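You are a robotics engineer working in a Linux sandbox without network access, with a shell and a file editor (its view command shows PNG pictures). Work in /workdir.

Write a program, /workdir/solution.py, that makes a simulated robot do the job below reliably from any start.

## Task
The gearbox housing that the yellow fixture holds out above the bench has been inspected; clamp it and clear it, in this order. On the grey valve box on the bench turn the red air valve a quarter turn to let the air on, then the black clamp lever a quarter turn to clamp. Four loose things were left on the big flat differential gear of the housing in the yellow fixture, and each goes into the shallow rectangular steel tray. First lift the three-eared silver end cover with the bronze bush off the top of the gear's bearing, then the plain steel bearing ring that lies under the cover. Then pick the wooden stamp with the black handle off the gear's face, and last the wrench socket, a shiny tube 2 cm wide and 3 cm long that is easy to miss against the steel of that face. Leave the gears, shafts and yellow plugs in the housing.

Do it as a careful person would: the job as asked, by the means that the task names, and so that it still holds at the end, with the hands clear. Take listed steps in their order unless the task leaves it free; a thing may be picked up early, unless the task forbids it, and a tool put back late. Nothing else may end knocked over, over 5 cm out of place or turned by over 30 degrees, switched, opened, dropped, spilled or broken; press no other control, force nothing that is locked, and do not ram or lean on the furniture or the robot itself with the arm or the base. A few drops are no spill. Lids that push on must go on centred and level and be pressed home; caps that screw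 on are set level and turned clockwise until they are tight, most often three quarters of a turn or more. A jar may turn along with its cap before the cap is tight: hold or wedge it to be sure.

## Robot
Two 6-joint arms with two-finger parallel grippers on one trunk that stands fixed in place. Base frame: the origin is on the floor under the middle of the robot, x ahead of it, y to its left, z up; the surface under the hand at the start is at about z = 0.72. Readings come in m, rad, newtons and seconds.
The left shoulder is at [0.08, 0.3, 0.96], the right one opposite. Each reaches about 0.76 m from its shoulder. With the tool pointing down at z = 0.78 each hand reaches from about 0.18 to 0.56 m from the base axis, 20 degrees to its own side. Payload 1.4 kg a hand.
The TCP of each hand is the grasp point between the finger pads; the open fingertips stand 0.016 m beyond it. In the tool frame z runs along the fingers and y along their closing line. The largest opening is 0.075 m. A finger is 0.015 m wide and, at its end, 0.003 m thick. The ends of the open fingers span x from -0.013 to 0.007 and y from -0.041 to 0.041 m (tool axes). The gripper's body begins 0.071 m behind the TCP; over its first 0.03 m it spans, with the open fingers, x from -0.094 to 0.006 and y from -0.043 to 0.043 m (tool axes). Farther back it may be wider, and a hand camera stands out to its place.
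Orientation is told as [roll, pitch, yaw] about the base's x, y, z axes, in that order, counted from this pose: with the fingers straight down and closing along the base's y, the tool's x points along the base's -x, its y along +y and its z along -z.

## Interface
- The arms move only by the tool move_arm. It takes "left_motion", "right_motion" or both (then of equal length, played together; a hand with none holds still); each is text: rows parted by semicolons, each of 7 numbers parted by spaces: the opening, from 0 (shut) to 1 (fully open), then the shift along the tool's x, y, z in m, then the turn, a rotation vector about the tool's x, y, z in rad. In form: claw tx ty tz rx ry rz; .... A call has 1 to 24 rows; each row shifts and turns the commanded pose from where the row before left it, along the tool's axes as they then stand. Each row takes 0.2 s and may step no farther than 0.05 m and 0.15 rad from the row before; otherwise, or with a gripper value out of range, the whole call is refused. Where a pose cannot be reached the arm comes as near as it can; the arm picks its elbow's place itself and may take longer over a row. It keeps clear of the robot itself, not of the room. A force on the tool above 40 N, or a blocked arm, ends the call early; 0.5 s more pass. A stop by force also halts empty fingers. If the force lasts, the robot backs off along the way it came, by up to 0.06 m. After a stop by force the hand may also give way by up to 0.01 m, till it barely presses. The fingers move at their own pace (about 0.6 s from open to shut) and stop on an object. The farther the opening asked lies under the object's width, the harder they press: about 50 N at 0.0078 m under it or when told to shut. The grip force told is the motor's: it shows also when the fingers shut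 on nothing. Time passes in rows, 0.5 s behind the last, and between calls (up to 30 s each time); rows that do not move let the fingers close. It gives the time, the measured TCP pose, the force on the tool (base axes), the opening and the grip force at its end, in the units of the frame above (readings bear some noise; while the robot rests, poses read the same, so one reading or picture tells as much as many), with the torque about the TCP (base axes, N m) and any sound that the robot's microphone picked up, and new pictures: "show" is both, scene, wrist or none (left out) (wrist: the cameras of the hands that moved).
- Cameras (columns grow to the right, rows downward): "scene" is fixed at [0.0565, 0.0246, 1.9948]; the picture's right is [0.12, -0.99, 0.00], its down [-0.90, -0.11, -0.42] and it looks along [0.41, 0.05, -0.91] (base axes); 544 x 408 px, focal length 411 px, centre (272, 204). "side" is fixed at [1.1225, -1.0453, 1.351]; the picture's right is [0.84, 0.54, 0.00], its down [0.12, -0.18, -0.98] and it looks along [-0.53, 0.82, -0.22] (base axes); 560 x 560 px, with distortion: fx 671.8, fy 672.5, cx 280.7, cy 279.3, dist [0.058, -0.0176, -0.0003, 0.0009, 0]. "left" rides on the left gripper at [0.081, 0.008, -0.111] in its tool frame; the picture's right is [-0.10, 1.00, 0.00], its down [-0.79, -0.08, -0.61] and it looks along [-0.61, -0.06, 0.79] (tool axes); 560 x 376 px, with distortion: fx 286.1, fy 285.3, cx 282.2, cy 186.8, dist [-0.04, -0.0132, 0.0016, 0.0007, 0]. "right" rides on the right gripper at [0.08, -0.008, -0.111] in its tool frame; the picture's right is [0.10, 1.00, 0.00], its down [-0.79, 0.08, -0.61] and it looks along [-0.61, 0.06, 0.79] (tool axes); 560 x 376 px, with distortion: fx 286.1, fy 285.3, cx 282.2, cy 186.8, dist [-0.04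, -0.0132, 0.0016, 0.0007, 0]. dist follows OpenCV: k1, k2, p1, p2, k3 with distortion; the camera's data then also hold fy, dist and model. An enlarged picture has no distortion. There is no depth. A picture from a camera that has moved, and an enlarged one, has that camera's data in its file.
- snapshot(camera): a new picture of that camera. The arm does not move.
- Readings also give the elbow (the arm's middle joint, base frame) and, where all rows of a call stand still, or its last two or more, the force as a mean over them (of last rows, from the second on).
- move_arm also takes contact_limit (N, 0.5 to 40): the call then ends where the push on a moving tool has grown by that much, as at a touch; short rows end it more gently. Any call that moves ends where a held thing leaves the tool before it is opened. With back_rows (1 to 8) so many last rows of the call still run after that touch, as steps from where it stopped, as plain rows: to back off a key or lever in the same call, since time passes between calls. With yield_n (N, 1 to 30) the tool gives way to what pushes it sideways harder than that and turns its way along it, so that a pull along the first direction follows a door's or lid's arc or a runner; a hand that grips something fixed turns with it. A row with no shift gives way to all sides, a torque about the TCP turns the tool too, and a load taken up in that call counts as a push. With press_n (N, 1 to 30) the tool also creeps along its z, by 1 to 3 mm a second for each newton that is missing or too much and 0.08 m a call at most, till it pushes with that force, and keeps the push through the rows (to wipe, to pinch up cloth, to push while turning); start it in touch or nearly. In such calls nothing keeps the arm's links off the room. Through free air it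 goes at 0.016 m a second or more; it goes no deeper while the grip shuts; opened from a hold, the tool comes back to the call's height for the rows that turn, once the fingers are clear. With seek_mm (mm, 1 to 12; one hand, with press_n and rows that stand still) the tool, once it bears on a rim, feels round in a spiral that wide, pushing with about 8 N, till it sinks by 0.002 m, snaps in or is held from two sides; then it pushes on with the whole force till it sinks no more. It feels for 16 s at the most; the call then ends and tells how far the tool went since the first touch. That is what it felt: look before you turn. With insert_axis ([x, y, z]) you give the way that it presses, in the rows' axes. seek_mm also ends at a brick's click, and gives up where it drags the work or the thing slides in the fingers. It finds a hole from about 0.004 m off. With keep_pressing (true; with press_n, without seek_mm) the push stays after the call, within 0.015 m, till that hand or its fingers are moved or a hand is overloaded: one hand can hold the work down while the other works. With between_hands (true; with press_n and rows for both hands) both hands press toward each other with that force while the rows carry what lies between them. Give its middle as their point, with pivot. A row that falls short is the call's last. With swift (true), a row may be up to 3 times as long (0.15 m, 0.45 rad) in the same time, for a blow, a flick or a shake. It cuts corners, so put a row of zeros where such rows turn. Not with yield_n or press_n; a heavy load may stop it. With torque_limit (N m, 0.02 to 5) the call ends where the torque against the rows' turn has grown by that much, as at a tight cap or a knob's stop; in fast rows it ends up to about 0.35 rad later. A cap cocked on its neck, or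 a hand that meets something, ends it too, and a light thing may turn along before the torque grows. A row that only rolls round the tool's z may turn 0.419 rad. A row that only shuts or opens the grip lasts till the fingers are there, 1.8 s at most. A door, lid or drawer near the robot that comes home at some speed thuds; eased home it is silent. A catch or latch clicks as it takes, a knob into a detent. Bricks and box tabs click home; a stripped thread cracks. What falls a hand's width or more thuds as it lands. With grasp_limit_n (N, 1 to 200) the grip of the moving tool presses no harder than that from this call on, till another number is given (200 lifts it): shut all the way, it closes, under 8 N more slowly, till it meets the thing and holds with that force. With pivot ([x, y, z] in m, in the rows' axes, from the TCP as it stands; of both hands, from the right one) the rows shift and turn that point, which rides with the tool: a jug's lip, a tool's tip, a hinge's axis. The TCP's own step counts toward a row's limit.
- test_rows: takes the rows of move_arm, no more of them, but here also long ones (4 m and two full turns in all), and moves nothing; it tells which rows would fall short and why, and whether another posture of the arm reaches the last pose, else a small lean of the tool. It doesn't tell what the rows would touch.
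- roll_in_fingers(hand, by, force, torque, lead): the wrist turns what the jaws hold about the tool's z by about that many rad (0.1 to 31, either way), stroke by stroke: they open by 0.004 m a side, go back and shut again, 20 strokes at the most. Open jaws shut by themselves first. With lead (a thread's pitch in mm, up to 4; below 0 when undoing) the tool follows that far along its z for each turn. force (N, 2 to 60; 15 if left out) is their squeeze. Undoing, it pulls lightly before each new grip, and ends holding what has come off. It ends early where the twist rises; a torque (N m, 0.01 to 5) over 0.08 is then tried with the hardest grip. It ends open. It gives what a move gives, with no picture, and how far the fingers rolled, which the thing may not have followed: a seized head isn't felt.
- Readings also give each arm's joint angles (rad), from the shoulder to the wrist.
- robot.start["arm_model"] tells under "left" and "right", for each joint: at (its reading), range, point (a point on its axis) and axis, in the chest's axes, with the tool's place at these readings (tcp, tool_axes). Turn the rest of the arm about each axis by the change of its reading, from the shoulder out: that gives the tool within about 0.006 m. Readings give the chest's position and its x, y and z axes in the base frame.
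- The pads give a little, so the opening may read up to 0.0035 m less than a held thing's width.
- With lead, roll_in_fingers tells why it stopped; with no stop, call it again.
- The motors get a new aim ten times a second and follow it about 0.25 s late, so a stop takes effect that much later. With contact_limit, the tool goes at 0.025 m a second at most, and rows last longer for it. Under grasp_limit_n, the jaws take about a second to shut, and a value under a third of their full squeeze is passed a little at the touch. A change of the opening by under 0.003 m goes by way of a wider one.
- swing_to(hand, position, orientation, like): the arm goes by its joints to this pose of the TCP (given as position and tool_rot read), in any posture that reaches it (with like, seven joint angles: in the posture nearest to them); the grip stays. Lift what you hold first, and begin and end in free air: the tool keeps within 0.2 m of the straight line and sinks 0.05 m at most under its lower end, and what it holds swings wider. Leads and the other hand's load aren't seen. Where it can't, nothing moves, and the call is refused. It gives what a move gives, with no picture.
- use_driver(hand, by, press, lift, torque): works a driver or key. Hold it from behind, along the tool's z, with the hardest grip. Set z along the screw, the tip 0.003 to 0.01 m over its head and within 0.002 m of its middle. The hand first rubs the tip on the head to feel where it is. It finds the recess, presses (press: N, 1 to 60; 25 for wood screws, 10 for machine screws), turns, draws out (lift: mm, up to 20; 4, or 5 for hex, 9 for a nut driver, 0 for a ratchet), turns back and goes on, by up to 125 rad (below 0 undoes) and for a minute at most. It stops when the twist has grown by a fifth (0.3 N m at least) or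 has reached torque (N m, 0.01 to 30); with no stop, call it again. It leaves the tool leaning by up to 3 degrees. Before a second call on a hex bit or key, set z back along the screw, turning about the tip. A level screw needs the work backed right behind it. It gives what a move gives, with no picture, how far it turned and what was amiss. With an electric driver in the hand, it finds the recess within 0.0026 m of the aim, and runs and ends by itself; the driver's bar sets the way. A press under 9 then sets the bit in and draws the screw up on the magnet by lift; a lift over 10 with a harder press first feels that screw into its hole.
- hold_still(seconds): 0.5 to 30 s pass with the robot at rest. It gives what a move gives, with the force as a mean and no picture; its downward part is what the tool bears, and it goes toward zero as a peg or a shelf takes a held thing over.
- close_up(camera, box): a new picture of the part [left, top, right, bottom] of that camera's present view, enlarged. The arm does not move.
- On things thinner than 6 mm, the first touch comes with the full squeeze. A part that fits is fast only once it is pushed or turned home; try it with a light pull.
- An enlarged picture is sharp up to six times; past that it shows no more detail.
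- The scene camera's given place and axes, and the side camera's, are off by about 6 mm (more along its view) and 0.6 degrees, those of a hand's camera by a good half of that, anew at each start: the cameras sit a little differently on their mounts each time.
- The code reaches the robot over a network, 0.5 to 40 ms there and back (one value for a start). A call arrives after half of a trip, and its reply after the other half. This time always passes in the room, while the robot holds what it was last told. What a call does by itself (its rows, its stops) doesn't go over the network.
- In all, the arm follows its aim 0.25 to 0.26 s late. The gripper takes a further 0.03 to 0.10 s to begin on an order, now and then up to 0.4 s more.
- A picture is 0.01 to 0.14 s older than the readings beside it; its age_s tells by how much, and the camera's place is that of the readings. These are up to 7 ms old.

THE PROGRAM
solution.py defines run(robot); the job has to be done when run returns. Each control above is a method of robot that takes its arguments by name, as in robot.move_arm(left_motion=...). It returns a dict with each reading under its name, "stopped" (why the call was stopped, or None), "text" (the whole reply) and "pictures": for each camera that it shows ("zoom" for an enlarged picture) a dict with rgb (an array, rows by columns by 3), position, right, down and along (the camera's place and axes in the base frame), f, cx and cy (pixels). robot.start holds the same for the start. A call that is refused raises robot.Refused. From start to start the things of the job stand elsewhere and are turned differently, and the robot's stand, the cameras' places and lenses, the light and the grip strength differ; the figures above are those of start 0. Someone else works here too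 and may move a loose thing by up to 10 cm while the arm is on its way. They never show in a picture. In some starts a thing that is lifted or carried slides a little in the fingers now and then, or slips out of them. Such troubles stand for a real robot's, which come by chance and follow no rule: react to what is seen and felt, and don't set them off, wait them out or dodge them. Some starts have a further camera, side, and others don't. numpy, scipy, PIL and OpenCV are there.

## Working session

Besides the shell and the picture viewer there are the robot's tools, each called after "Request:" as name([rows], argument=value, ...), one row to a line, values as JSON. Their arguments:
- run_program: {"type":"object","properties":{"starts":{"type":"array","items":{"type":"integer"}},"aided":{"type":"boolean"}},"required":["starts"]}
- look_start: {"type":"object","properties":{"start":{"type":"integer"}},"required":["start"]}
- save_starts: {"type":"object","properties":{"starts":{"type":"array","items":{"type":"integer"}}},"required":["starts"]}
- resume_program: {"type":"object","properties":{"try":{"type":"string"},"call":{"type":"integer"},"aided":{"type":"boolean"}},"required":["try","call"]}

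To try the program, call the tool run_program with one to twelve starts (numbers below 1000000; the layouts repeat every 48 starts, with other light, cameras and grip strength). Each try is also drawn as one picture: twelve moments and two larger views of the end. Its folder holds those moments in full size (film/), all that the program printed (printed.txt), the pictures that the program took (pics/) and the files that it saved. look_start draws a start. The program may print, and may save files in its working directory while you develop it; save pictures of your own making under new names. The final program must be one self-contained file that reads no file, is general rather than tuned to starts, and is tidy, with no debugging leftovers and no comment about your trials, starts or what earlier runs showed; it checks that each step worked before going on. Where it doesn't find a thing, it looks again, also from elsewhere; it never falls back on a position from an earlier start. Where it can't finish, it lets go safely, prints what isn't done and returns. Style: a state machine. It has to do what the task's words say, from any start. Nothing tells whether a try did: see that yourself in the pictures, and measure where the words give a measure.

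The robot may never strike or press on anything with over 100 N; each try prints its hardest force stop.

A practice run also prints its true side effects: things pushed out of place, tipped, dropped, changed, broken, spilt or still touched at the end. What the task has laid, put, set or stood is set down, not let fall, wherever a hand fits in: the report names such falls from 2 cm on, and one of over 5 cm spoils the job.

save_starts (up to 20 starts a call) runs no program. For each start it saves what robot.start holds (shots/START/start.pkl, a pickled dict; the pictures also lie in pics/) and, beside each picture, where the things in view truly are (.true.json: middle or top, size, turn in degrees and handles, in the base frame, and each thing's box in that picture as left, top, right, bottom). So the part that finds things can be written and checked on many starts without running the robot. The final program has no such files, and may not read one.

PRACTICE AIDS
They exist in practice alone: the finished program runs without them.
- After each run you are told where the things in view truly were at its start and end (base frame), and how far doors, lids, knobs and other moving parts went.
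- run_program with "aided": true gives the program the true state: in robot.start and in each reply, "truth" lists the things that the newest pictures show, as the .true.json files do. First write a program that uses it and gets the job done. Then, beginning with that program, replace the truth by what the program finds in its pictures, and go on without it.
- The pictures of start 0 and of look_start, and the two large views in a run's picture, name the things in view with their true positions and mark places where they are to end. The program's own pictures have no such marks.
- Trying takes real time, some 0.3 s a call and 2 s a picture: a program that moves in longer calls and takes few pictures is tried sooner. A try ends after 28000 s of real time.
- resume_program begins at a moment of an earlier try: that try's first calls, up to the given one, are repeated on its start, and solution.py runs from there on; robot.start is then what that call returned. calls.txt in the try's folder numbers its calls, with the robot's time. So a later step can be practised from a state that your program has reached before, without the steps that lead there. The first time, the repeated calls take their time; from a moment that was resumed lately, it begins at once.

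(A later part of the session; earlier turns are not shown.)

```bash
cd /workdir; cat src/60_ways*
```

```text
# ---------------------------------------------------------------- ways for the hand that clears the gear

SLOPE = 0.4  # of the way down to a part on the gear
COLUMN = (0.99, 1.1, 1.27)  # heights of the stops in the free column of air between the robot and the housing


class Grip(NamedTuple):
    part: Part
    pose: Pose
    opening: float
    widths: tuple
    merit: float
    slide: float = 0  # degrees round the gear's axis, for a part that is to be slid and not lifted


def best(grips):
    return max(grips, key=lambda grip: grip.merit, default=None)


def tips_at(point, heading, dip, beyond):
    """The pose with the fingertips at the height of a point, and so far beyond it."""
    axes = attitude(heading, dip)
    return Pose(point + level(heading) * beyond - axes @ FINGERTIP, axes)


def way_to(pose):
    """Places of the TCP as it comes down to a grip on the gear."""
    return np.array([pose.moved(back, back * SLOPE).at for back in (0, 0.012, 0.024, 0.04, 0.06)])


def way_from(pose):
    """Poses that draw the open fingers off a part that they have set down."""
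    return pose.backed(0.02).moved(up=0.032), pose.moved(0.02, 0.08)


def hovering(pose, back):
    """Drawn back from a grip, at a height where the fingers pass over everything on the gear."""
    return pose.moved(back, FACE_Z + 0.1 - pose.point(FINGERTIP)[2])


def entry(pose):
    """Where the way to a pinch begins."""
    return pose.backed(0.08).moved(up=0.05)


def shunned(part, heading):
    return sum(0.005 * math.exp(-((heading - missed) / 12) ** 2) for missed in part.missed)


class Ways:
    """Chooses poses that the arm reaches and that keep the hand clear of things."""

    def __init__(self, cell, hand):
        self.cell, self.hand = cell, hand
        self.corners = np.sign(level(hand.heading_to(cell.tray.at)) @ cell.tray.axes)[:2]

    def feasible(self, *poses):
        """Whether the arm reaches poses over the bench, with its wrist well clear of the housing."""
        wrists = np.array([pose.point(WRIST) for pose in poses])
        return self.cell.fixed(BULGES).distance(wrists).min() > 0.11 and self.hand.reaches(*poses)

    def before_gear(self, z):
        """A stop in the column. A laden hand keeps its dip as well as it can, so that the part stays level."""
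        hand, heading = self.hand, self.hand.heading_to(self.cell.gear.at)
        at = self.cell.gear.at - level(heading) * np.interp(z, [1.15, 1.27], [0.26, 0.23])
        dip = np.interp(z, [0.93, 1.27], [60, 30])
        if hand.laden:
            dip = max(angles_of(hand.pose().axes)[1], np.interp(z, COLUMN[:2], [26, 10]))
        return hand.steepest(np.r_[at[:2], z], heading, dip + np.array([0, -4, 6, -8, 12, *range(-12, -70, -4)]))

    def upward(self):
        return [self.before_gear(z) for z in COLUMN if z > min(self.hand.pose().at[2] - 0.03, COLUMN[1])]

    def downward(self):
        return [self.before_gear(z) for z in COLUMN[::-1] if z < max(self.hand.pose().at[2] + 0.08, COLUMN[1])]

    def lookouts(self):
        """Raised poses in which the arm hides different parts of the bench."""
        top, hand = self.before_gear(COLUMN[-1]), self.hand
        poses = [top.swung(hand.chain.shoulder, -hand.outward * swing) for swing in (30, 55)]
        return [top] + [pose for pose in poses if abs(angles_of(pose.axes)[0]) < 80 and hand.reaches(pose)]

    def over_gear(self, part):
        hand, at = self.hand, part.thing.at
        poses = [hovering(tips_at(at, hand.heading_to(at), dip, 0.0), 0.09) for dip in (20, 16, 12, 8, 4)]
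        return next((pose for pose in poses if hand.reaches(pose.moved(back=-0.02))), poses[-1])

    def over_bench(self, thing):
        """A pose that shows the hand's camera much of a thing on the bench, and keeps a held part well over it."""
        hand, foot, hull, poses = self.hand, thing.footprint()[0], thing.hull(), []
        present = angles_of(hand.pose().axes)[1]
        for back, swing, dip in product((0.1, 0.06, 0.02, -0.04, -0.08), range(-60, 61, 20), range(46, 89, 6)):
            heading = hand.heading_to(foot) + swing
            pose = Pose(foot - level(heading) * back + UP * 0.16, attitude(heading, dip))
            cost = 0.015 * abs(dip - present) + 4 * abs(back) if hand.laden else 0.004 * abs(dip - 70)
            poses.append((hand.share_in_view(pose, hull) - cost - 0.003 * abs(swing), pose))
        for _, pose in sorted(poses, key=lambda pair: -pair[0]):
            if hand.clearance(*pose, FULL_OPENING, [TRUNK, self.cell.fixed(BULGES)]) > 0.025 and self.feasible(pose):
                return pose
        raise Trouble('the %s hand cannot get over that part of the bench' % hand.side)

    def grips(self, part, headings=None, slide=0, ignored=None):
        """Ways to hold a part that stands on the gear, and to slide it some degrees round the gear's axis.

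        Their merit is in the room round the fingers and the camera, a deep hold, and a bent elbow."""
        hand, cell, point = self.hand, self.cell, part.thing.at + UP * part.tips
        straight = hand.heading_to(point)
        loose, housing = [cell.fixed(GEAR), *cell.things_on('gear', part, ignored)], [cell.fixed(BULGES)]
        for heading, beyond in product(headings or straight + np.arange(-54, 55, 3), (0.005, 0.008, 0.011)):
            for dip in range(0, 31, 2):
                pose = tips_at(point, heading, dip, beyond)
                ends = [pose.swung(cell.gear.at, angle) for angle in {0, slide}]
                solved = [hand.solve(end) for end in ends]
                if not all(reached for _, reached in solved):
                    break
                room, gap = (min(hand.clearance(way_to(end), end.axes, part.opening, things).min() for end in ends)
                             for things in (loose, housing))
                if room > 0.0 and gap > -0.008:
                    stretch = max(0.7 - min(angles[2] for angles, _ in solved), 0)
                    merit = (min(room, 0.006) + min(2.5 * gap, gap, 0.006) + beyond + 2e-4 * min(dip, 20)
                             - 0.17 * stretch ** 2 - 5e-5 * abs(heading - straight) - shunned(part, heading))
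                    yield Grip(part, pose, part.opening, part.widths, merit, slide)

    def plan_slide(self, part, least):
        """A grip that slides the stamp to where it leaves a part a grip of more than some merit, or None."""
        hand, stamp, centre = self.hand, self.cell.stamp, self.cell.gear.at
        free, merits = sorted(self.grips(part, ignored=stamp), key=lambda grip: -grip.merit)[:250], {}
        obstacles = [self.cell.fixed(HOUSING), *self.cell.things_on('gear', stamp, part)]
        for sense in (1, -1):
            for angle in sense * np.arange(8, 81, 8):
                slid = stamp.thing.swung(centre, angle)
                if min(thing.distance(slid.hull() + UP * 0.01).min() for thing in obstacles) < 0.006:
                    break
                rooms = [hand.clearance(way_to(grip.pose), grip.pose.axes, grip.opening, [slid]).min() for grip in free]
                merits[angle] = max([-1.0] + [grip.merit + min(room - 0.012, 0) for grip, room in zip(free, rooms)])
        for angle in sorted(merits, key=lambda angle: 1e-4 * abs(angle) - merits[angle]):
            grip = merits[angle] > least and best(self.grips(stamp, slide=angle))
            if grip and grip.merit > 0.018:
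                return grip
        return None

    def plan_grip(self, part):
        """The best grip for a part on the gear; or one that slides the stamp aside, if that makes much more room."""
        grip, stamp = best(self.grips(part)), self.cell.stamp
        if part is self.cell.ring and stamp.thing and not (grip and grip.merit > 0.016):
            grip = self.plan_slide(part, grip.merit + 0.002 if grip else 0.0) or grip
        if not grip:
            raise Trouble('there is no room to take the %s' % part.name)
        return grip

    def pinch_poses(self, thing, pinch, dips):
        """Poses with the pads at a pinch and the fingers clear of what the thing lies on, and what each costs."""
        hand, lifts = self.hand, np.arange(0, 0.0085, 0.001)
        straight, ground = hand.heading_to(thing.at), Thing([Solid((-50, 1), 60)], thing.footprint()[0])
        for twist, dip in product(range(0, 360, pinch.every), dips):
            point = thing.world((level(twist) * pinch.radius + UP * pinch.z) / 1000)
            across = thing.axes @ spin(twist) @ pinch.closing
            across *= math.copysign(1, across @ level(straight + 90))
            heading, roll = bearing(across) - 90, math.degrees(math.atan2(across[2], np.linalg.norm(across[:2])))
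            axes = attitude(heading, dip, roll)
            places = point - axes @ PAD + UP * lifts[:, None]
            free = np.minimum(hand.clearance(places, axes, pinch.width / 1000 + 0.003, [thing, ground]),
                              hand.clearance(places, axes, pinch.opening(), [ground])) > -0.001
            if abs(roll) < 50 and free.any():
                cost = 1e-4 * abs(roll) + 4e-5 * abs(wrap(heading - straight))
                cost += 0.3 * lifts[free.argmax()] + 3e-5 * abs(dip - np.mean(dips))
                yield Pose(places[free.argmax()], axes), cost

    def plan_pinch(self, part):
        """The way to take up a fallen part, as it lies, that leaves the most room round the hand."""
        hand, cell, grips = self.hand, self.cell, []
        if part.thing.at[2] > HIGH_UP:
            dips, margin, near = range(0, 41, 5), -0.006, [cell.fixed(GEAR), *cell.things_on('gear')]
        else:
            dips, margin = range(48, 91, 6), 0.01
            near = [cell.fixed(BLUE_TRAY), Thing(TRAY_WALLS, cell.tray.at, cell.tray.yaw), cell.box, *cell.levers,
                    *cell.things_on('tray')]
        for rank, pinch in enumerate(part.pinches):
            width, opening = pinch.width / 1000, pinch.opening()
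            for pose, cost in self.pinch_poses(part.thing, pinch, dips):
                if self.feasible(pose, entry(pose)):
                    way = np.array([pose.backed(back).at for back in (0.005, 0.015, 0.04, 0.08)] + [entry(pose).at])
                    room = min(hand.clearance(way, pose.axes, opening, [part.thing, *near]).min(),
                               hand.clearance(way, pose.axes, opening, [TRUNK, cell.fixed(BULGES)]).min() - margin)
                    if room > 0.001:
                        merit = min(room, 0.008) - cost - 0.002 * rank - shunned(part, angles_of(pose.axes)[0])
                        grips.append(Grip(part, pose, opening, (max(width - 0.008, EMPTY), width + 0.008), merit))
        if not grips:
            raise Trouble('there is no room to take up the %s' % part.name)
        return best(grips)

    def spots_for(self, part, tray, bounds):
        """The best spots for a part in a tray, and their merits: towards its corner, with room left for the rest."""
        spots = np.array([(x, y, 4) for x in range(-60, 61, 6) for y in range(-80, 81, 8)]) / 1000
        bias, spots = 0.06 * spots[:, :2] @ (self.corners * part.corner), tray.world(spots)
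        room = np.min([thing.distance(spots + UP * 0.005) for thing in bounds], axis=0)
        room[TRUNK.distance(spots + UP * 0.12) < 0.065] = -1
        apart, size = np.linalg.norm(spots[:, None] - spots, axis=2), part.thing.footprint()[1]
        free, least = np.minimum(room, apart - size), np.minimum(room - size, 0.008)
        for other in (thing.footprint()[1] for thing in self.cell.things_on('gear')):
            then = np.argmax(np.minimum(free - other, 0.008) + 0.06 * apart, axis=1)
            least = np.minimum(least, free[np.arange(len(spots)), then] - other)
            free = np.minimum(free, apart[then] - other)
        merits = np.minimum(room - size, 0.01) + 2 * least + bias
        top = np.argsort(-merits)[:40]
        return spots[top], merits[top]

    def plan_place(self, grip, tray):
        """A pose that sets a held part down in a tray, and the part as it will then lie."""
        hand, cell, part = self.hand, self.cell, grip.part
        foot, (held, steep, roll) = part.thing.footprint()[0], angles_of(grip.pose.axes)
        tips = grip.pose.point(FINGERTIP) - foot - level(held) * part.runs_on * (part.thing is part.stood)
        tips[2] = max(tips[2] - 0.001, 0.002)
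        laid = cell.things_on('tray')
        bounds = [Thing(TRAY_WALLS, tray.at, tray.yaw), *(thing.plinth(12) for thing in laid)]
        (spots, merits), plans = self.spots_for(part, tray, bounds), []
        for swing, dip in product(range(-90, 91, 15), range(28, 89, 4)):
            heading = hand.heading_to(tray.at) + swing
            axes = attitude(heading, dip, roll)
            places = spots + spin(heading - held) @ tips - axes @ FINGERTIP
            gaps = np.minimum(hand.clearance(places, axes, grip.opening, [*bounds, *laid, cell.box, *cell.levers]),
                              hand.clearance([places, places + UP * 0.08], axes, grip.opening, [TRUNK]).min(0) - 0.008)
            most = min(places[0, 2] + (axes @ hand.mount.at)[2] - 0.018 - BENCH_Z, 0.008)
            tilt = abs(dip - steep)
            scores = merits + np.minimum(gaps, most) - max(2e-4 * tilt, 2e-3 * (tilt - 36)) - 5e-5 * abs(swing)
            plans += [(score, Pose(at, axes), heading, spot) for score, at, spot in zip(scores, places, spots)]
        for _, pose, heading, spot in sorted(plans, key=lambda plan: -plan[0])[:2000]:
            if self.feasible(*way_from(pose), pose.moved(up=0.08), pose):
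                return pose, part.thing.swung(foot, heading - held).shifted(spot - foot)
        raise Trouble('the tray is out of reach')
```

```bash
cd /workdir; cat dev/debug.py; cat runs/051_start3009/log.txt | cut -c1-220 | head -150
```

```text
# ================================================================ development logging
import time as _time, traceback as _tb
np.set_printoptions(suppress=True, linewidth=220, precision=1)
_S = {'n': 0, 'truth': {}, 't0': _time.time(), 'job': None, 'sim': 0}
_NAMES = {id(COVER): 'bearing end cover', id(RING): 'bearing outer ring', id(STAMP): 'inspection stamp', id(SOCKET): 'socket', id(TRAY): 'steel drip tray'}

def _log(*a):
    with open('log.txt', 'a') as f: print('[%5.1f]' % _S['sim'], *a, file=f)
    if a[0] in ('  SOUND',) or a[0].startswith('END'): print('[%5.1f]' % _S['sim'], *[str(x)[:150] for x in a])

def _save(view, things, tag, others=()):
    _S['n'] += 1
    s = 2 if view.size[0] == 560 else 1.5
    im = cv2.resize(view.rgb, None, fx=s, fy=s, interpolation=cv2.INTER_CUBIC)
    for u, v in np.rint((view.pixels(Sketch(view, things, others, 0, 3000).pairs[:, 0]) + .5) * s - .5).astype(int):
        im[v, max(u - 1, 0):u + 1] = (255, 0, 0)
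    if view.size[0] == 560: im = im[::-1, ::-1].copy()
    cv2.putText(im, '%d %s' % (_S['n'], tag), (6, im.shape[0] - 8), 0, 0.7, (255, 255, 0), 2)
    cv2.imwrite('d%03d.jpg' % _S['n'], im[..., ::-1])
    return _S['n']

_fit = Fit.__init__
def _f(self, *a, **k):
    _fit(self, *a, **k); _S['fit'] = self
Fit.__init__ = _f

def dip_of(a): return angles_of(a)[1]
def _tilt(t): return np.degrees(np.arccos(np.clip(t.axes[2, 2], -1, 1)))
_seek = seek
def seek(view, things, *a, **k):
    out, fit = _seek(view, things, *a, **k)
    if _S.get('quiet'): return out, fit
    name = _NAMES.get(id(things[0].shape), 'other%d' % len(things[0].shape))
    n = [_save(v, out, name) for v in [view] if (v.size[0] == 560 and name != 'steel drip tray') or v.f > 600]
    _log('  seek', name, n, 'at', out[0].at * 1000, 'yaw %.0f' % out[0].yaw, 'moved', (out[0].at - things[0].at) * 1000, 'e %.2f t %.2f' % (fit.edges, fit.tint))
    return out, fit
_rec = recognise
def recognise(view, part, spot, reach, others):
    _S['quiet'] = 1; t, e = _rec(view, part, spot, reach, others); _S['quiet'] = 0
    if t is None: return t, e
    _log('  recognise', _NAMES[id(part.shape)], _save(view, [t], 'recognise %.2f' % e), 'spot', spot * 1000, 'foot', t.footprint()[0] * 1000, 'tilt %.0f e %.2f' % (_tilt(t), e))
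    return t, e
_chg = Cell.changes
def _c(self, part):
    out = list(_chg(self, part)); _S['n'] += 1; im = self.scene.rgb.copy(); im[np.isnan(self.bare_detail() - self.backdrop)] //= 2; im = cv2.resize(im, None, fx=1.5, fy=1.5)
    for k, p in enumerate(out): cv2.putText(im, str(k), tuple(int(x) for x in self.scene.pixels(p) * 1.5), 0, 0.5, (255, 0, 0), 1)
    cv2.imwrite('d%03d.jpg' % _S['n'], im[..., ::-1]); _log('  changes', _S['n'], len(out)); return out
Cell.changes = _c

import pickle as _pk
_look = Hand.look
def _l(self):
    v = _look(self); _S['look'] = v; return v
Hand.look = _l
_odd = odd_spot
def odd_spot(*a):
    out = _odd(*a); _log('  odd_spot', out[0] * 1000, '%.2f' % out[1]); return out
_reg = Hand.register
def _err(h):
    p, r = h.pose(), h.reading()
    return (p.at - r.at) * 1000, np.degrees(rotvec(r.axes.T @ p.axes))
def _r(self, things, *a, **k):
    prior = copy.deepcopy(self.beliefs[self.site]); view = None
    try:
        view = _reg(self, things, *a, **k)
    finally:
        f = _S['fit']; v = f.sketch.view; v = v.placed(f.undone(Pose(v.eye, v.axes)))
        n = _save(v, things, 'reg %s %.2f' % (self.site, f.edges))
        now = _err(self); post = self.beliefs[self.site]; self.beliefs[self.site] = prior; old = _err(self); self.beliefs[self.site] = post
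        _log('  register', self.site, n, 'e %.2f' % f.edges, 'off', now[0], now[1], 'change', now[0] - old[0], now[1] - old[1], 'q', np.degrees(post.error[:6]), post.error[6:] * 1000)
        names = {id(globals()[k]): k for k in ('COVER', 'RING', 'STAMP', 'SOCKET', 'TRAY', 'VALVE_BOX')}
        _pk.dump(dict(n=n, site=self.site, side=self.side, jpg=cv2.imencode('.png', v.rgb)[1], f=v.f, centre=v.centre, eye=v.eye, axes=v.axes, mount=tuple(self.mount), laden=bool(self.laden),
                      reply={k: x for k, x in self.reply.items() if k.startswith(self.side)}, e=f.edges, truth=_S.get('raw'),
                      things=[(names.get(id(t.shape), 'gear' if len(t.shape) > 9 else t.shape[0].tint), t.at, t.yaw) for t in things]), open('look%03d.pkl' % n, 'wb'))
    return view
Hand.register = _r

_follow = Hand.follow
def _s(self, goals, pace, *a, **k):
    _follow(self, goals, pace, *a, **k)
    _log('  move', goals[-1].at * 1000, 'dip %.0f' % dip_of(goals[-1].axes), 'miss', (goals[-1].at - self.pose().at) * 1000, 'lag', (self.command.at - self.reading().at) * 1000, 'w %.1f' % (self.width() * 1000), 'elbow', self.reply[self.side + '_joint angles'][3])
Hand.follow = _s

_aim = Hand.aim
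def _a(self, point):
    t, b = _S['sim'], point - self.pose().at; _aim(self, point)
    _log('  aim', point * 1000, 'from', b * 1000, 'to', (point - self.pose().at) * 1000, 'dip %.1f' % dip_of(self.pose().axes), 'F', self.force())
Hand.aim = _a
Hand.force = lambda self: np.array(self.reply[self.side + '_contact_force'])

_send = Hand.send
def _se(self, rows, **k):
    try: return _send(self, rows, **k)
    finally:
        _S['sim'] = self.reply['time_s']; _S.setdefault('trace', []).append(0)
        if 'heard:' in self.reply['text']: _log('  heard', re.search('heard:.*', self.reply['text'])[0])
        if self.reply['stopped']: _log('  STOP', self.reply['stopped'])
        if 'out of reach' in self.reply['text']: _log('  STOP', re.search('out of reach.*', self.reply['text'])[0][40:])
        _r = self.reading()
        with open('moves.txt', 'a') as f: print('[%5.1f]' % _S['sim'], self.side, len(rows), 'cmd', self.command.at * 1000, 'read-cmd', (_r.at - self.command.at) * 1000, np.degrees(rotvec(_r.axes @ self.command.axes.T)), 'F', self.force(), 'w %.1f' % (self.width() * 1000), np.round(self.reply[self.side + '_joint angles'], 2).tolist(), repr([l for l in self.reply['text'].split('\n') if not l.startswith(('left_', 'right_', 'chest', 'time_s', 'left joints', 'right joints'))]), file=f)
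        if not np.any(rows): _log('  jaws', self.claw, self.width(), 'F', self.force())
Hand.send = _se

class _Robot:
    def __init__(self, r): self._r = r
    def __getattr__(self, k):
        f = getattr(self._r, k)
        if k not in ('snapshot', 'close_up'): return f
        def g(**kw):
            out = f(**kw)
            _S['raw'] = out.get('truth')
            for t in out.get('truth') or []:
                if t['name'] in list(_NAMES.values()) + ['red air valve', 'black clamp lever']:
                    c = np.array(t['centre']); old = _S['truth'].get(t['name'])
                    if old is None or np.linalg.norm(c - old) > 0.0015:
                        _log('    TRUTH', t['name'], c * 1000, t.get('yaw'), 'tilt', t.get('tilt'), t.get('foot_top_z')); _S['truth'][t['name']] = c
            return out
        return g

def _grip(self, out):
    p = out.pose; cl = lambda th: 1000 * self.hand.clearance(p.at, p.axes, out.opening, th)
    _log('  plan_grip', out.part.name, 'slide', out.slide, p.at * 1000, 'heading %.0f dip %.0f merit %.1f' % (bearing(p.axes[:, 2]), dip_of(p.axes), out.merit * 1000), 'room %.1f gap %.1f' % (cl([self.cell.fixed(GEAR)] + self.cell.things_on('gear', out.part)), cl([self.cell.fixed(BULGES)])), 'q', np.round(self.hand.solve(p)[0], 2).tolist())

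def _wrap(cls, name):
    f = getattr(cls, name)
    def g(self, *a, **k):
        if name == 'close_in': _grip(self.ways, self.grip)
        if cls is Job: _log('STATE', name, getattr(self.cell.next_part(), 'name', ''), 'real %.0f' % (_time.time() - _S['t0']))
        try: out = f(self, *a, **k)
        except Trouble as e:
            _log('TROUBLE', e); raise
        if name == 'plan_place':
            p = out[0]; obs = [Thing(TRAY_WALLS, a[1].at, a[1].yaw), self.cell.box, TRUNK] + self.cell.things_on('tray')
            _log('  ' + name, p.at * 1000, np.array(angles_of(p.axes)), 'gap %.1f' % (1000 * self.hand.clearance(p.at, p.axes, a[0].opening, obs)), 'local', a[1].local(out[1].footprint()[0]) * 1000)
        if name == 'plan_pinch':
            _log('  ' + name, out.pose.at * 1000, np.array(angles_of(out.pose.axes)), 'local', a[0].thing.local(out.pose.point(PAD)) * 1000, 'opening %.0f merit %.1f' % (out.opening * 1000, out.merit * 1000))
        if name == 'plan_grip': _grip(self, out)
        return out
    g.__name__ = name
    setattr(cls, name, g)
_STATES = 'survey look_again view_levers turn_lever leave_levers view_bench meet_tray view_gear choose_grip approach close_in slide_aside lift carry lay_down check_laid withdraw recover search view_astray pinch give_up'.split()
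for _n in _STATES: _wrap(Job, _n)
for _n in ('plan_grip', 'plan_pinch', 'plan_place'): _wrap(Ways, _n)

_carry = Job.carry
def _cr(self):
    out = _carry(self)
    if self.grip.part is self.cell.socket and not _S.get('bare'):
        _S['bare'] = 1; _log('  BARE', '%.2f' % _odd(self.cell.close_up(self.cell.gear.at, 0.13), self.cell.gear, [])[1])
    return out
_cr.__name__ = 'carry'; Job.carry = _cr

_run = run
def run(robot):
    try: _run(_Robot(robot))
    except Trouble: pass
    except Exception: print(_tb.format_exc()[-500:]); _log(_tb.format_exc())
    _log('END real %.0f' % (_time.time() - _S['t0']))
[  0.0] STATE survey end cover real 1
[  0.0]   seek other4 [] at [ 859.2 -568.9  775. ] yaw -93 moved [-13.3  -1.4   0. ] e 0.10 t 0.52
[  0.0]   seek other4 [] at [ 619.2 -128.4  775. ] yaw -0 moved [ 2.3 20.8  0. ] e 0.73 t 0.94
[  0.0]   seek other4 [] at [1209.3 -122.   775. ] yaw 48 moved [-34.5  41.2   0. ] e 0.16 t 0.57
[  0.0]   seek other4 [] at [1342.5 -578.2  775. ] yaw -86 moved [40.9 -0.6  0. ] e 0.16 t 0.16
[  0.0]     TRUTH red air valve [ 630. -146.  794.] None tilt None None
[  0.0]     TRUTH black clamp lever [ 646. -255.  794.] None tilt None None
[  0.0]     TRUTH bearing end cover [ 680.  246. 1227.] -90.0 tilt 0 [1.217, 1.237]
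[  0.0]     TRUTH steel drip tray [ 382. -171.  732.] -75.0 tilt 0 [0.72, 0.745]
[  0.0]     TRUTH bearing outer ring [ 677.  249. 1209.] -90.0 tilt 0 [1.201, 1.217]
[  0.0]     TRUTH inspection stamp [ 608.  208. 1195.] -59.0 tilt 0 [1.161, 1.229]
[  0.0]     TRUTH socket [ 615.  290. 1175.] -90.0 tilt 0 [1.161, 1.189]
[  0.0]   seek other4 [1] at [ 618.7 -129.4  775. ] yaw -0 moved [-0.4 -1.   0. ] e 0.73 t 0.99
[  0.0]   seek other7 [] at [ 666.6  246.4 1161. ] yaw 0 moved [ 66.6 246.4   0. ] e 0.32 t 0.64
[  0.0]   seek other7 [2] at [ 669.8  248.6 1161. ] yaw 0 moved [3.2 2.2 0. ] e 0.42 t 0.56
[  0.0]   seek bearing end cover [3] at [ 672.5  246.  1217. ] yaw -60 moved [ 2.7 -2.6  0. ] e 0.51 t 0.48
[  0.0]   seek other33 [4] at [ 669.4  250.5 1161. ] yaw -0 moved [-0.4  1.9  0. ] e 0.78 t 0.00
[  0.0]   seek steel drip tray [] at [ 369.2 -168.4  720. ] yaw -74 moved [ -50.8 -168.4    0. ] e 0.73 t 0.00
[  0.0]   seek steel drip tray [5] at [ 368.8 -169.5  720. ] yaw -75 moved [-0.4 -1.2  0. ] e 0.57 t 0.00
[  0.0] STATE view_levers end cover real 15
[  8.0]   move [ 540.2 -207.6  890. ] dip 62 miss [ 3.8  2.4 -1.3] lag [ 3.8  2.4 -1.3] w 0.0 elbow 1.443
[  8.0]   register levers 6 e 0.74 off [-10.4  -1.8   4.2] [-0.5 -0.1  3. ] change [-10.4  -1.8   4.2] [-0.5 -0.1  3. ] q [-0.7 -0.5  0.1  0.4 -0.8  2.4] [-9.5 -0.1  0.9]
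[  8.0]   seek other2 [7] at [ 618.7 -129.4  775. ] yaw -92 moved [ 0. -0.  0.] e 0.68 t 1.00
[  8.0] STATE turn_lever end cover real 20
[ 11.5]   move [ 585.2 -170.2  859. ] dip 50 miss [-0.1 -0.1 -1.9] lag [ 3.5  2.1 -3.3] w 0.0 elbow 1.438
[ 13.0]   move [ 585.2 -170.2  834. ] dip 50 miss [-4.7 -0.8 -4.5] lag [-1.2  1.2 -7.8] w 0.0 elbow 1.482
[ 15.0]   move [ 585.2 -170.2  794. ] dip 50 miss [-1.9 -1.6 -1.1] lag [-3.1 -0.4 -8.9] w 0.0 elbow 1.52
[ 16.1]   move [ 593.7 -174.7  794. ] dip 50 miss [ 4.1 -3.5  2.2] lag [ 1.  -3.9 -6.7] w 0.0 elbow 1.496
[ 17.3]   move [ 598.3 -176.2  794. ] dip 50 miss [-0.4  1.   1.9] lag [ 0.6 -2.8 -4.8] w 0.0 elbow 1.454
[ 18.4]   move [ 607.7 -177.8  794. ] dip 50 miss [ 5.2 -0.3  1. ] lag [ 5.7 -3.1 -3.8] w 0.0 elbow 1.398
[ 19.6]   move [ 612.6 -177.9  794. ] dip 50 miss [4.7 0.3 1.1] lag [10.4 -2.7 -2.7] w 0.0 elbow 1.351
[ 20.8]   move [ 617.4 -177.5  794. ] dip 50 miss [0.1 0.1 1.5] lag [10.5 -2.6 -1.2] w 0.0 elbow 1.33
[ 21.9]   move [ 626.7 -175.1  794. ] dip 50 miss [0.2 0.2 1. ] lag [10.7 -2.4 -0.2] w 0.0 elbow 1.251
[ 23.1]   move [ 635.3 -170.8  794. ] dip 50 miss [-3.9  1.8  0. ] lag [ 6.8 -0.7 -0.2] w 0.0 elbow 1.169
[ 24.2]   move [ 644.  -163.7  794. ] dip 50 miss [-1.3  5.5 -0.6] lag [ 5.4  4.8 -0.9] w 0.0 elbow 1.098
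[ 25.4]   move [ 648.1 -158.8  794. ] dip 50 miss [-0.4  5.3 -0.9] lag [ 5.  10.1 -1.8] w 0.0 elbow 1.023
[ 26.5]   move [ 651.5 -153.3  794. ] dip 50 miss [-0.5  4.4 -1.1] lag [ 4.5 14.5 -3. ] w 0.0 elbow 0.988
[ 27.8]   heard heard: click
[ 27.8]   move [ 654.1 -147.5  794. ] dip 50 miss [-2.9 -2.4 -1. ] lag [ 1.6 12.1 -3.9] w 0.0 elbow 0.946
[ 28.7]   move [ 656.3 -138.1  794. ] dip 50 miss [-0.6  5.7 -1.2] lag [ 1.  17.8 -5.2] w 0.0 elbow 0.906
[ 29.7]   move [ 656.3 -138.1  794. ] dip 50 miss [-0.5  5.4 -1.3] lag [ 0.5 23.1 -6.6] w 0.0 elbow 0.885
[ 30.6]   move [ 656.3 -138.1  794. ] dip 50 miss [-0.7  5.  -1.3] lag [-0.2 28.1 -8. ] w 0.0 elbow 0.883
[ 32.2]   move [ 657.  -143.1  795.3] dip 50 miss [-0.3  2.9 -0.4] lag [-0.3  2.9 -0.4] w 0.0 elbow 0.883
[ 33.3]   move [ 657.3 -146.   855.7] dip 51 miss [ 2.9  1.2 12.5] lag [ 3.   1.3 12.5] w 0.0 elbow 0.77
[ 33.3] STATE view_levers end cover real 47
[ 35.1]   move [ 540.2 -207.6  890. ] dip 62 miss [-0.7 -1.9  4.9] lag [-0.7 -1.9  5. ] w 0.0 elbow 1.372
[ 35.1]     TRUTH red air valve [ 646. -130.  794.] None tilt None None
[ 35.1]   register levers 8 e 0.74 off [-13.2   2.5   2.3] [-0.  -0.9  2.8] change [-2.9  4.4 -1.9] [ 0.4 -0.8 -0.1] q [-0.3 -0.4  0.3 -0.8 -0.2  2.6] [-15.4   2.3  -0.4]
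[ 35.1]   seek other2 [9] at [ 618.7 -129.4  775. ] yaw -1 moved [0. 0. 0.] e 0.63 t 1.00
[ 35.1] STATE turn_lever end cover real 53
[ 38.4]   move [ 646.3 -225.5  859.5] dip 54 miss [ -0.   -0.3 -10. ] lag [-0.4 -2.1 -5. ] w 0.0 elbow 0.813
[ 40.1]   move [ 646.3 -225.5  834.5] dip 54 miss [-1.   0.1 -4.9] lag [-1.4 -2.  -9.9] w 0.0 elbow 0.866
[ 42.0]   move [ 646.3 -225.5  794.5] dip 54 miss [-0.6  1.4  0.6] lag [-2.  -0.6 -9.3] w 0.0 elbow 0.956
[ 43.3]   move [ 652.4 -234.9  794.5] dip 54 miss [ 1.7 -2.2  2.7] lag [-0.3 -2.8 -6.6] w 0.0 elbow 0.897
[ 44.4]   move [ 654.8 -240.9  794.5] dip 54 miss [ 1.  -4.2  1.5] lag [ 0.8 -7.  -5.1] w 0.0 elbow 0.871
[ 45.6]   move [ 656.  -245.5  794.5] dip 54 miss [ 1.7 -8.   1. ] lag [  2.5 -14.9  -4. ] w 0.0 elbow 0.864
[ 46.7]   move [ 656.3 -247.1  794.5] dip 54 miss [ 0.7 -8.2 -0.1] lag [  3.2 -23.1  -4.1] w 0.0 elbow 0.857
[ 47.9]   move [ 656.6 -248.7  794.5] dip 54 miss [ 0.8 -9.1 -0.7] lag [  4.  -32.1  -4.8] w 0.0 elbow 0.857
[ 49.0]   move [ 656.6 -248.7  794.5] dip 54 miss [-1.8 -6.3 -3.3] lag [  2.2 -38.4  -8. ] w 0.0 elbow 0.84
[ 50.2]   move [ 656.9 -251.9  794.5] dip 54 miss [-1.4 -8.8 -3.3] lag [  0.8 -47.2 -11.2] w 0.0 elbow 0.848
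[ 51.4]   move [ 657.  -253.5  794.5] dip 54 miss [-7.8 24.7 -5.3] lag [ -7.  -22.6 -16.4] w 0.0 elbow 0.848
[ 52.9]   move [ 664.8 -278.2  799.8] dip 52 miss [0. 3. 1.] lag [0. 3. 1.] w 0.0 elbow 0.853
[ 54.1]   move [ 664.8 -281.2  858.8] dip 52 miss [ 2.   1.  10.7] lag [ 2.1  1.  10.7] w 0.0 elbow 0.726
[ 54.1] STATE view_levers end cover real 80
[ 55.8]   move [ 540.2 -207.6  890. ] dip 62 miss [-3.2  1.8  4.4] lag [-3.2  1.8  4.4] w 0.0 elbow 1.323
[ 55.8]     TRUTH black clamp lever [ 638. -268.  794.] None tilt None None
[ 55.8]   register levers 10 e 0.76 off [-13.   -0.9   1.9] [-0.  -1.1  3. ] change [ 0.3 -3.3 -0.4] [-0.  -0.3  0.2] q [-0.5 -0.4  0.3 -1.1 -0.3  2.6] [-16.4   0.1  -0.7]
[ 55.8]   seek other2 [11] at [ 618.6 -254.4  775. ] yaw -59 moved [0. 0. 0.] e 0.52 t 0.81
[ 55.8] STATE turn_lever end cover real 85
[ 59.5]   move [ 657.  -254.   859.5] dip 54 miss [  1.3  -3.  -11.5] lag [-1.9 -1.1 -6.8] w 0.0 elbow 0.675
[ 61.5]   move [ 657.  -254.   834.5] dip 54 miss [ 1.2 -0.2 -2.1] lag [-0.7 -1.2 -8.9] w 0.0 elbow 0.777
[ 63.5]   move [ 657.  -254.   794.5] dip 54 miss [-1.8 -0.4 -0.4] lag [-2.5 -1.6 -9.3] w 0.0 elbow 0.812
[ 64.6]   move [ 656.2 -263.5  794.5] dip 54 miss [-1.7 -7.6  2.6] lag [-4.1 -9.2 -6.6] w 0.0 elbow 0.864
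[ 65.8]   move [ 655.9 -265.1  794.5] dip 54 miss [-0.3 -2.   2.7] lag [ -4.4 -11.3  -3.9] w 0.0 elbow 0.864
[ 66.9]   move [ 653.5 -272.8  794.5] dip 54 miss [-2.5 -5.3  1.8] lag [ -6.9 -16.6  -2.1] w 0.0 elbow 0.888
[ 68.1]   move [ 652.1 -275.7  794.5] dip 54 miss [-2.5  3.5 -0.3] lag [ -9.4 -13.2  -2.4] w 0.0 elbow 0.916
[ 69.2]   move [ 645.9 -285.   794.5] dip 54 miss [-2.4  1.1 -2.9] lag [-11.8 -12.   -5.2] w 0.0 elbow 0.991
[ 70.4]   heard heard: click
[ 70.4]   move [ 638.9 -291.6  794.5] dip 54 miss [-2.5  4.5 -1.3] lag [-14.3  -7.6  -6.5] w 0.0 elbow 1.049
[ 71.3]   move [ 637.6 -292.6  794.5] dip 54 miss [-3.5  2.7 -2.1] lag [-17.9  -4.9  -8.5] w 0.0 elbow 1.066
[ 72.3]   move [ 637.6 -292.6  794.5] dip 54 miss [-3.2  2.2 -2.2] lag [-21.1  -2.8 -10.6] w 0.0 elbow 1.07
[ 73.2]   move [ 637.6 -292.6  794.5] dip 54 miss [-3.1  1.4 -2. ] lag [-24.3  -1.5 -12.5] w 0.0 elbow 1.077
[ 74.2]   move [ 637.6 -292.6  794.5] dip 54 miss [-1.6  1.5 -3.3] lag [-26.   -0.  -15.8] w 0.0 elbow 1.065
[ 75.9]   move [ 639.3 -294.   797.8] dip 54 miss [-1.2  0.3 -0.6] lag [-1.2  0.3 -0.5] w 0.0 elbow 1.066
[ 77.1]   move [ 640.5 -294.3  858.4] dip 53 miss [ 2.9 -0.6 12.3] lag [ 2.9 -0.6 12.2] w 0.0 elbow 0.967
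[ 77.1] STATE view_levers end cover real 102
[ 78.8]   move [ 540.2 -207.6  890. ] dip 62 miss [-1.6 -0.3  7.8] lag [-1.6 -0.3  7.8] w 0.0 elbow 1.321
[ 78.8]     TRUTH black clamp lever [ 630. -271.  794.] None tilt None None
[ 78.8]   register levers 12 e 0.76 off [-12.9  -0.    2.1] [ 0.1 -1.1  3. ] change [-0.   0.8  0.3] [0.1 0.1 0. ] q [-0.5 -0.4  0.3 -1.  -0.2  2.6] [-16.1   1.   -0.6]
[ 78.8]   seek other2 [13] at [ 618.6 -254.4  775. ] yaw -91 moved [0. 0. 0.] e 0.57 t 0.77
[ 78.8] STATE leave_levers end cover real 107
[ 84.5]   move [ 272.8 -529.6  980.1] dip 80 miss [ 2.7  0.6 -8.7] lag [ 1.3  0.2 -0.7] w 74.8 elbow 1.62
[ 84.5] STATE view_bench end cover real 110
[ 88.3]   move [ 440.6  268.6 1270. ] dip 30 miss [ 1.5 -0.9 -1.6] lag [ 1.5 -0.9 -1.6] w 74.9 elbow 0.74
[ 90.4]   move [ 376.6   92.5 1270. ] dip 30 miss [-0.3 -1.5  1.5] lag [ 1.2 -2.5 -0.1] w 74.9 elbow 0.771
[ 92.2]   move [ 261.1  -13.4 1270. ] dip 30 miss [-0.7 -0.7  0.8] lag [ 0.5 -3.2  0.7] w 74.9 elbow 0.824
[ 92.2] STATE meet_tray end cover real 119
[100.2]   move [316.4 -84.4 880. ] dip 76 miss [-3.2  0.4 -3.3] lag [-2.6 -2.8 -2.6] w 74.9 elbow 1.187
[100.2]   register tray 14 e 0.49 off [-25.2 -16.   11.5] [ 0.5 -6.4  0.9] change [-25.2 -16.   11.5] [ 0.5 -6.4  0.9] q [ 1.5 -1.1 -0.  -5.3 -0.2  0.5] [-26.9  11.3  -0.2]
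[100.2]   seek steel drip tray [] at [ 369.3 -172.4  720. ] yaw -75 moved [ 0.5 -2.9  0. ] e 0.59 t 0.00
[100.2] STATE view_gear end cover real 129
[107.3]   move [ 440.6  268.6 1270. ] dip 30 miss [ 3.6  1.6 -1.6] lag [ 1.  -1.1 -4.3] w 44.9 elbow 0.735
[107.3]   seek bearing end cover [15] at [ 673.2  246.3 1217. ] yaw -60 moved [0.8 0.3 0. ] e 0.55 t 0.40
[107.3]   seek inspection stamp [16] at [ 600.8  209.2 1161. ] yaw -60 moved [-69.  -39.4   0. ] e 0.52 t 0.76
[107.3]   seek inspection stamp [17] at [ 600.8  209.2 1161. ] yaw -60 moved [ 0. -0.  0.] e 0.53 t 0.75
[107.3]   register gear 18 e 0.33 off [-19.6  -3.4  27.7] [-0.2 -6.4 -0.5] change [-19.6  -3.4  27.7] [-0.2 -6.4 -0.5] q [ 0.1 -1.8 -1.2 -3.4  0.3  0.5] [-16.9  -3.4  -1.8]
[114.9]   move [ 569.4  255.7 1270.7] dip 12 miss [ 4.3  2.4 -0.4] lag [ 5.3  1.7 -4.9] w 44.9 elbow 0.873
[114.9]   register gear 19 e 0.42 off [-22.   -0.8  29.6] [ 0.9 -5.7  1.4] change [-1.4  2.8 -6.2] [1.1 0.7 1.9] q [ 0.1 -1.5 -0.9 -3.3 -0.9 -1.3] [-19.7   1.8  -2.8]
[114.9] STATE choose_grip end cover real 155
[114.9]   plan_grip end cover slide 0 [ 665.9  247.7 1243.6] heading -11 dip 4 merit 12.5 room 11.8 gap 0.1 q [0.05, 0.68, 0.59, 0.47, 1.44, 0.01]
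[114.9] STATE approach end cover real 168
[122.0]   move [ 587.4  263.2 1268.6] dip 4 miss [-6.3 -0.3  8. ] lag [-0.6  1.4  3.5] w 44.9 elbow 1.07
[123.2]   move [ 611.9  258.4 1265.6] dip 4 miss [ 3.6 -4.  -5. ] lag [ 2.7 -2.7 -1.5] w 44.9 elbow 0.935
[123.2]   register gear 20 e 0.31 off [-27.8   1.3  29.8] [ 1.  -5.1  2.5] change [-3.2  2.3 -2.2] [-0.   0.5  0.3] q [-0.1 -1.5 -0.7 -2.9 -1.  -1.6] [-22.6   2.4  -2.2]
[123.2]   seek bearing end cover [21] at [ 674.5  245.5 1217. ] yaw -60 moved [ 1.3 -0.7  0. ] e 0.21 t 0.62
[127.7]   move [ 632.5  254.3 1257.2] dip 4 miss [ 1.5 -0.4  3.5] lag [ 4.6 -3.   1.8] w 44.9 elbow 0.803
[127.7]   register gear 22 e 0.39 off [-28.2   1.2  28.4] [ 0.4 -5.3  1.9] change [-1.1 -0.2 -2. ] [-0.6 -0.2 -0.5] q [-0.  -1.3 -0.6 -3.4 -0.4 -1.2] [-25.6   1.1  -3.6]
[127.7]   seek bearing end cover [23] at [ 671.7  246.6 1217. ] yaw -60 moved [-1.5  0.4  0. ] e 0.29 t 0.27
[127.7]   plan_grip end cover slide 0 [ 662.9  247.9 1243.6] heading -9 dip 4 merit 4.2 room 11.4 gap -1.1 q [0.06, 0.71, 0.53, 0.49, 1.48, 0.01]
[127.7] STATE close_in end cover real 187
[131.8]   move [ 646.4  250.6 1254. ] dip 3 miss [ 0.4  0.2 -6.6] lag [ 4.6 -2.8 -4.8] w 44.9 elbow 0.71
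[133.8]   aim [ 646.4  250.6 1254. ] from [ 0.4  0.2 -6.6] to [ 0.7 -0.1  1.1] dip 3.3 F [-2.7  0.4 -1.9]
[135.1]   move [ 664.2  247.7 1249. ] dip 3 miss [-2.5 -0.5 13.5] lag [ 0.6 -3.   5.6] w 44.9 elbow 0.506
[138.9]   aim [ 662.9  247.9 1243.6] from [-3.8 -0.3  8.2] to [  2.2  -0.2 -26.3] dip -0.4 F [2.8 0.1 4.7]
[138.9] TROUBLE the fingers did not get the end cover
[138.9] STATE recover end cover real 198
[143.1]   move [ 581.7  260.6 1314.9] dip -0 miss [-4.6  0.6  1.9] lag [-4.6  0.6  2. ] w 44.9 elbow 0.834
[143.1] STATE view_gear end cover real 202
[144.9]   move [ 440.6  268.6 1270. ] dip 26 miss [ 0.4 -2.8 -0.1] lag [-4.3 -2.1  1.8] w 44.9 elbow 0.801
[144.9]   seek bearing end cover [24] at [ 673.3  246.3 1217. ] yaw -60 moved [ 0.1 -0.   0. ] e 0.54 t 0.39
[144.9]   seek inspection stamp [25] at [ 600.8  209.1 1161. ] yaw -60 moved [ 0. -0.  0.] e 0.52 t 0.74
[144.9]   register gear 26 e 0.33 off [-19.5   0.3  27.1] [ 0.4 -6.4  0.8] change [ 4.5 -0.7  6.7] [ 0.  -1.1 -0.5] q [-0.1 -0.9 -0.5 -5.1 -0.5 -0.7] [-27.8   0.8   1.2]
[149.6]   move [ 569.4  255.7 1270.7] dip 12 miss [ 8.1 -1.4 -7.5] lag [ 3.8 -3.4 -5.9] w 44.9 elbow 0.768
[149.6]   register gear 27 e 0.42 off [-23.7   1.1  28.7] [ 0.7 -6.   1.3] change [ 0.   0.4 -3.4] [0.3 0.4 0.6] q [-0.  -0.8 -0.3 -4.9 -0.7 -1.3] [-28.4   2.2   0.6]
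[149.6] STATE choose_grip end cover real 216
[149.6]   plan_grip end cover slide 0 [ 663.   248.3 1243.6] heading -11 dip 4 merit 2.0 room 11.4 gap 0.2 q [0.05, 0.71, 0.53, 0.51, 1.44, 0.01]
[149.6] STATE approach end cover real 219
[155.6]   move [ 584.5  263.8 1268.6] dip 4 miss [-6.1  3.9 10.3] lag [-1.8  0.4  4.6] w 44.9 elbow 1.049
[156.7]   move [ 609.   259.  1265.6] dip 4 miss [ 4.1  0.  -7.3] lag [ 1.9  0.4 -2.8] w 44.9 elbow 0.908
[156.7]   register gear 28 e 0.40 off [-28.9  -0.2  29.2] [ 1.1 -5.3  2. ] change [-2.  -1.6 -1.4] [ 0.5  0.7 -0.3] q [ 0.1 -0.8 -0.3 -4.2 -1.  -1.1] [-28.9   3.    1.7]
[156.7]   seek bearing end cover [29] at [ 675.8  246.1 1217. ] yaw -60 moved [ 2.5 -0.1  0. ] e 0.28 t 0.64
[160.8]   move [ 629.6  254.9 1257.2] dip 4 miss [ 1.5 -1.2  3.5] lag [ 3.7 -0.8  0.6] w 44.9 elbow 0.813
[160.8]   register gear 30 e 0.40 off [-27.7   0.4  29. ] [ 0.4 -5.4  2.1] change [ 0.6  0.7 -0.5] [-0.8 -0.1  0.1] q [ 0.  -0.8 -0.3 -4.4 -0.3 -1.2] [-29.4   1.    1.3]
[160.8]   seek bearing end cover [31] at [ 671.9  246.7 1217. ] yaw -60 moved [-1.4  0.4  0. ] e 0.33 t 0.32
[160.8]   plan_grip end cover slide 0 [ 663.   248.3 1243.6] heading -11 dip 4 merit 1.5 room 11.4 gap 0.2 q [0.04, 0.71, 0.52, 0.5, 1.43, 0.01]
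[160.8] STATE close_in end cover real 230
[164.9]   move [ 646.6  251.5 1254. ] dip 3 miss [-1.1 -1.5 -4. ] lag [ 2.2 -2.  -3.4] w 44.9 elbow 0.717
[165.9]   aim [ 646.6  251.5 1254. ] from [-1.1 -1.5 -4. ] to [-0.6 -0.6 -1.3] dip 2.5 F [-0.9  0.2  0.2]
[167.4]   move [ 664.3  248.  1249. ] dip 3 miss [-0.  -1.4  4. ] lag [ 1.8 -3.9 -0.7] w 44.9 elbow 0.503
[171.2]   aim [ 663.   248.3 1243.6] from [-1.3 -1.1 -1.4] to [ 8.5 -2.9 -7.4] dip 4.1 F [-5.1  1.5 -0.8]
```

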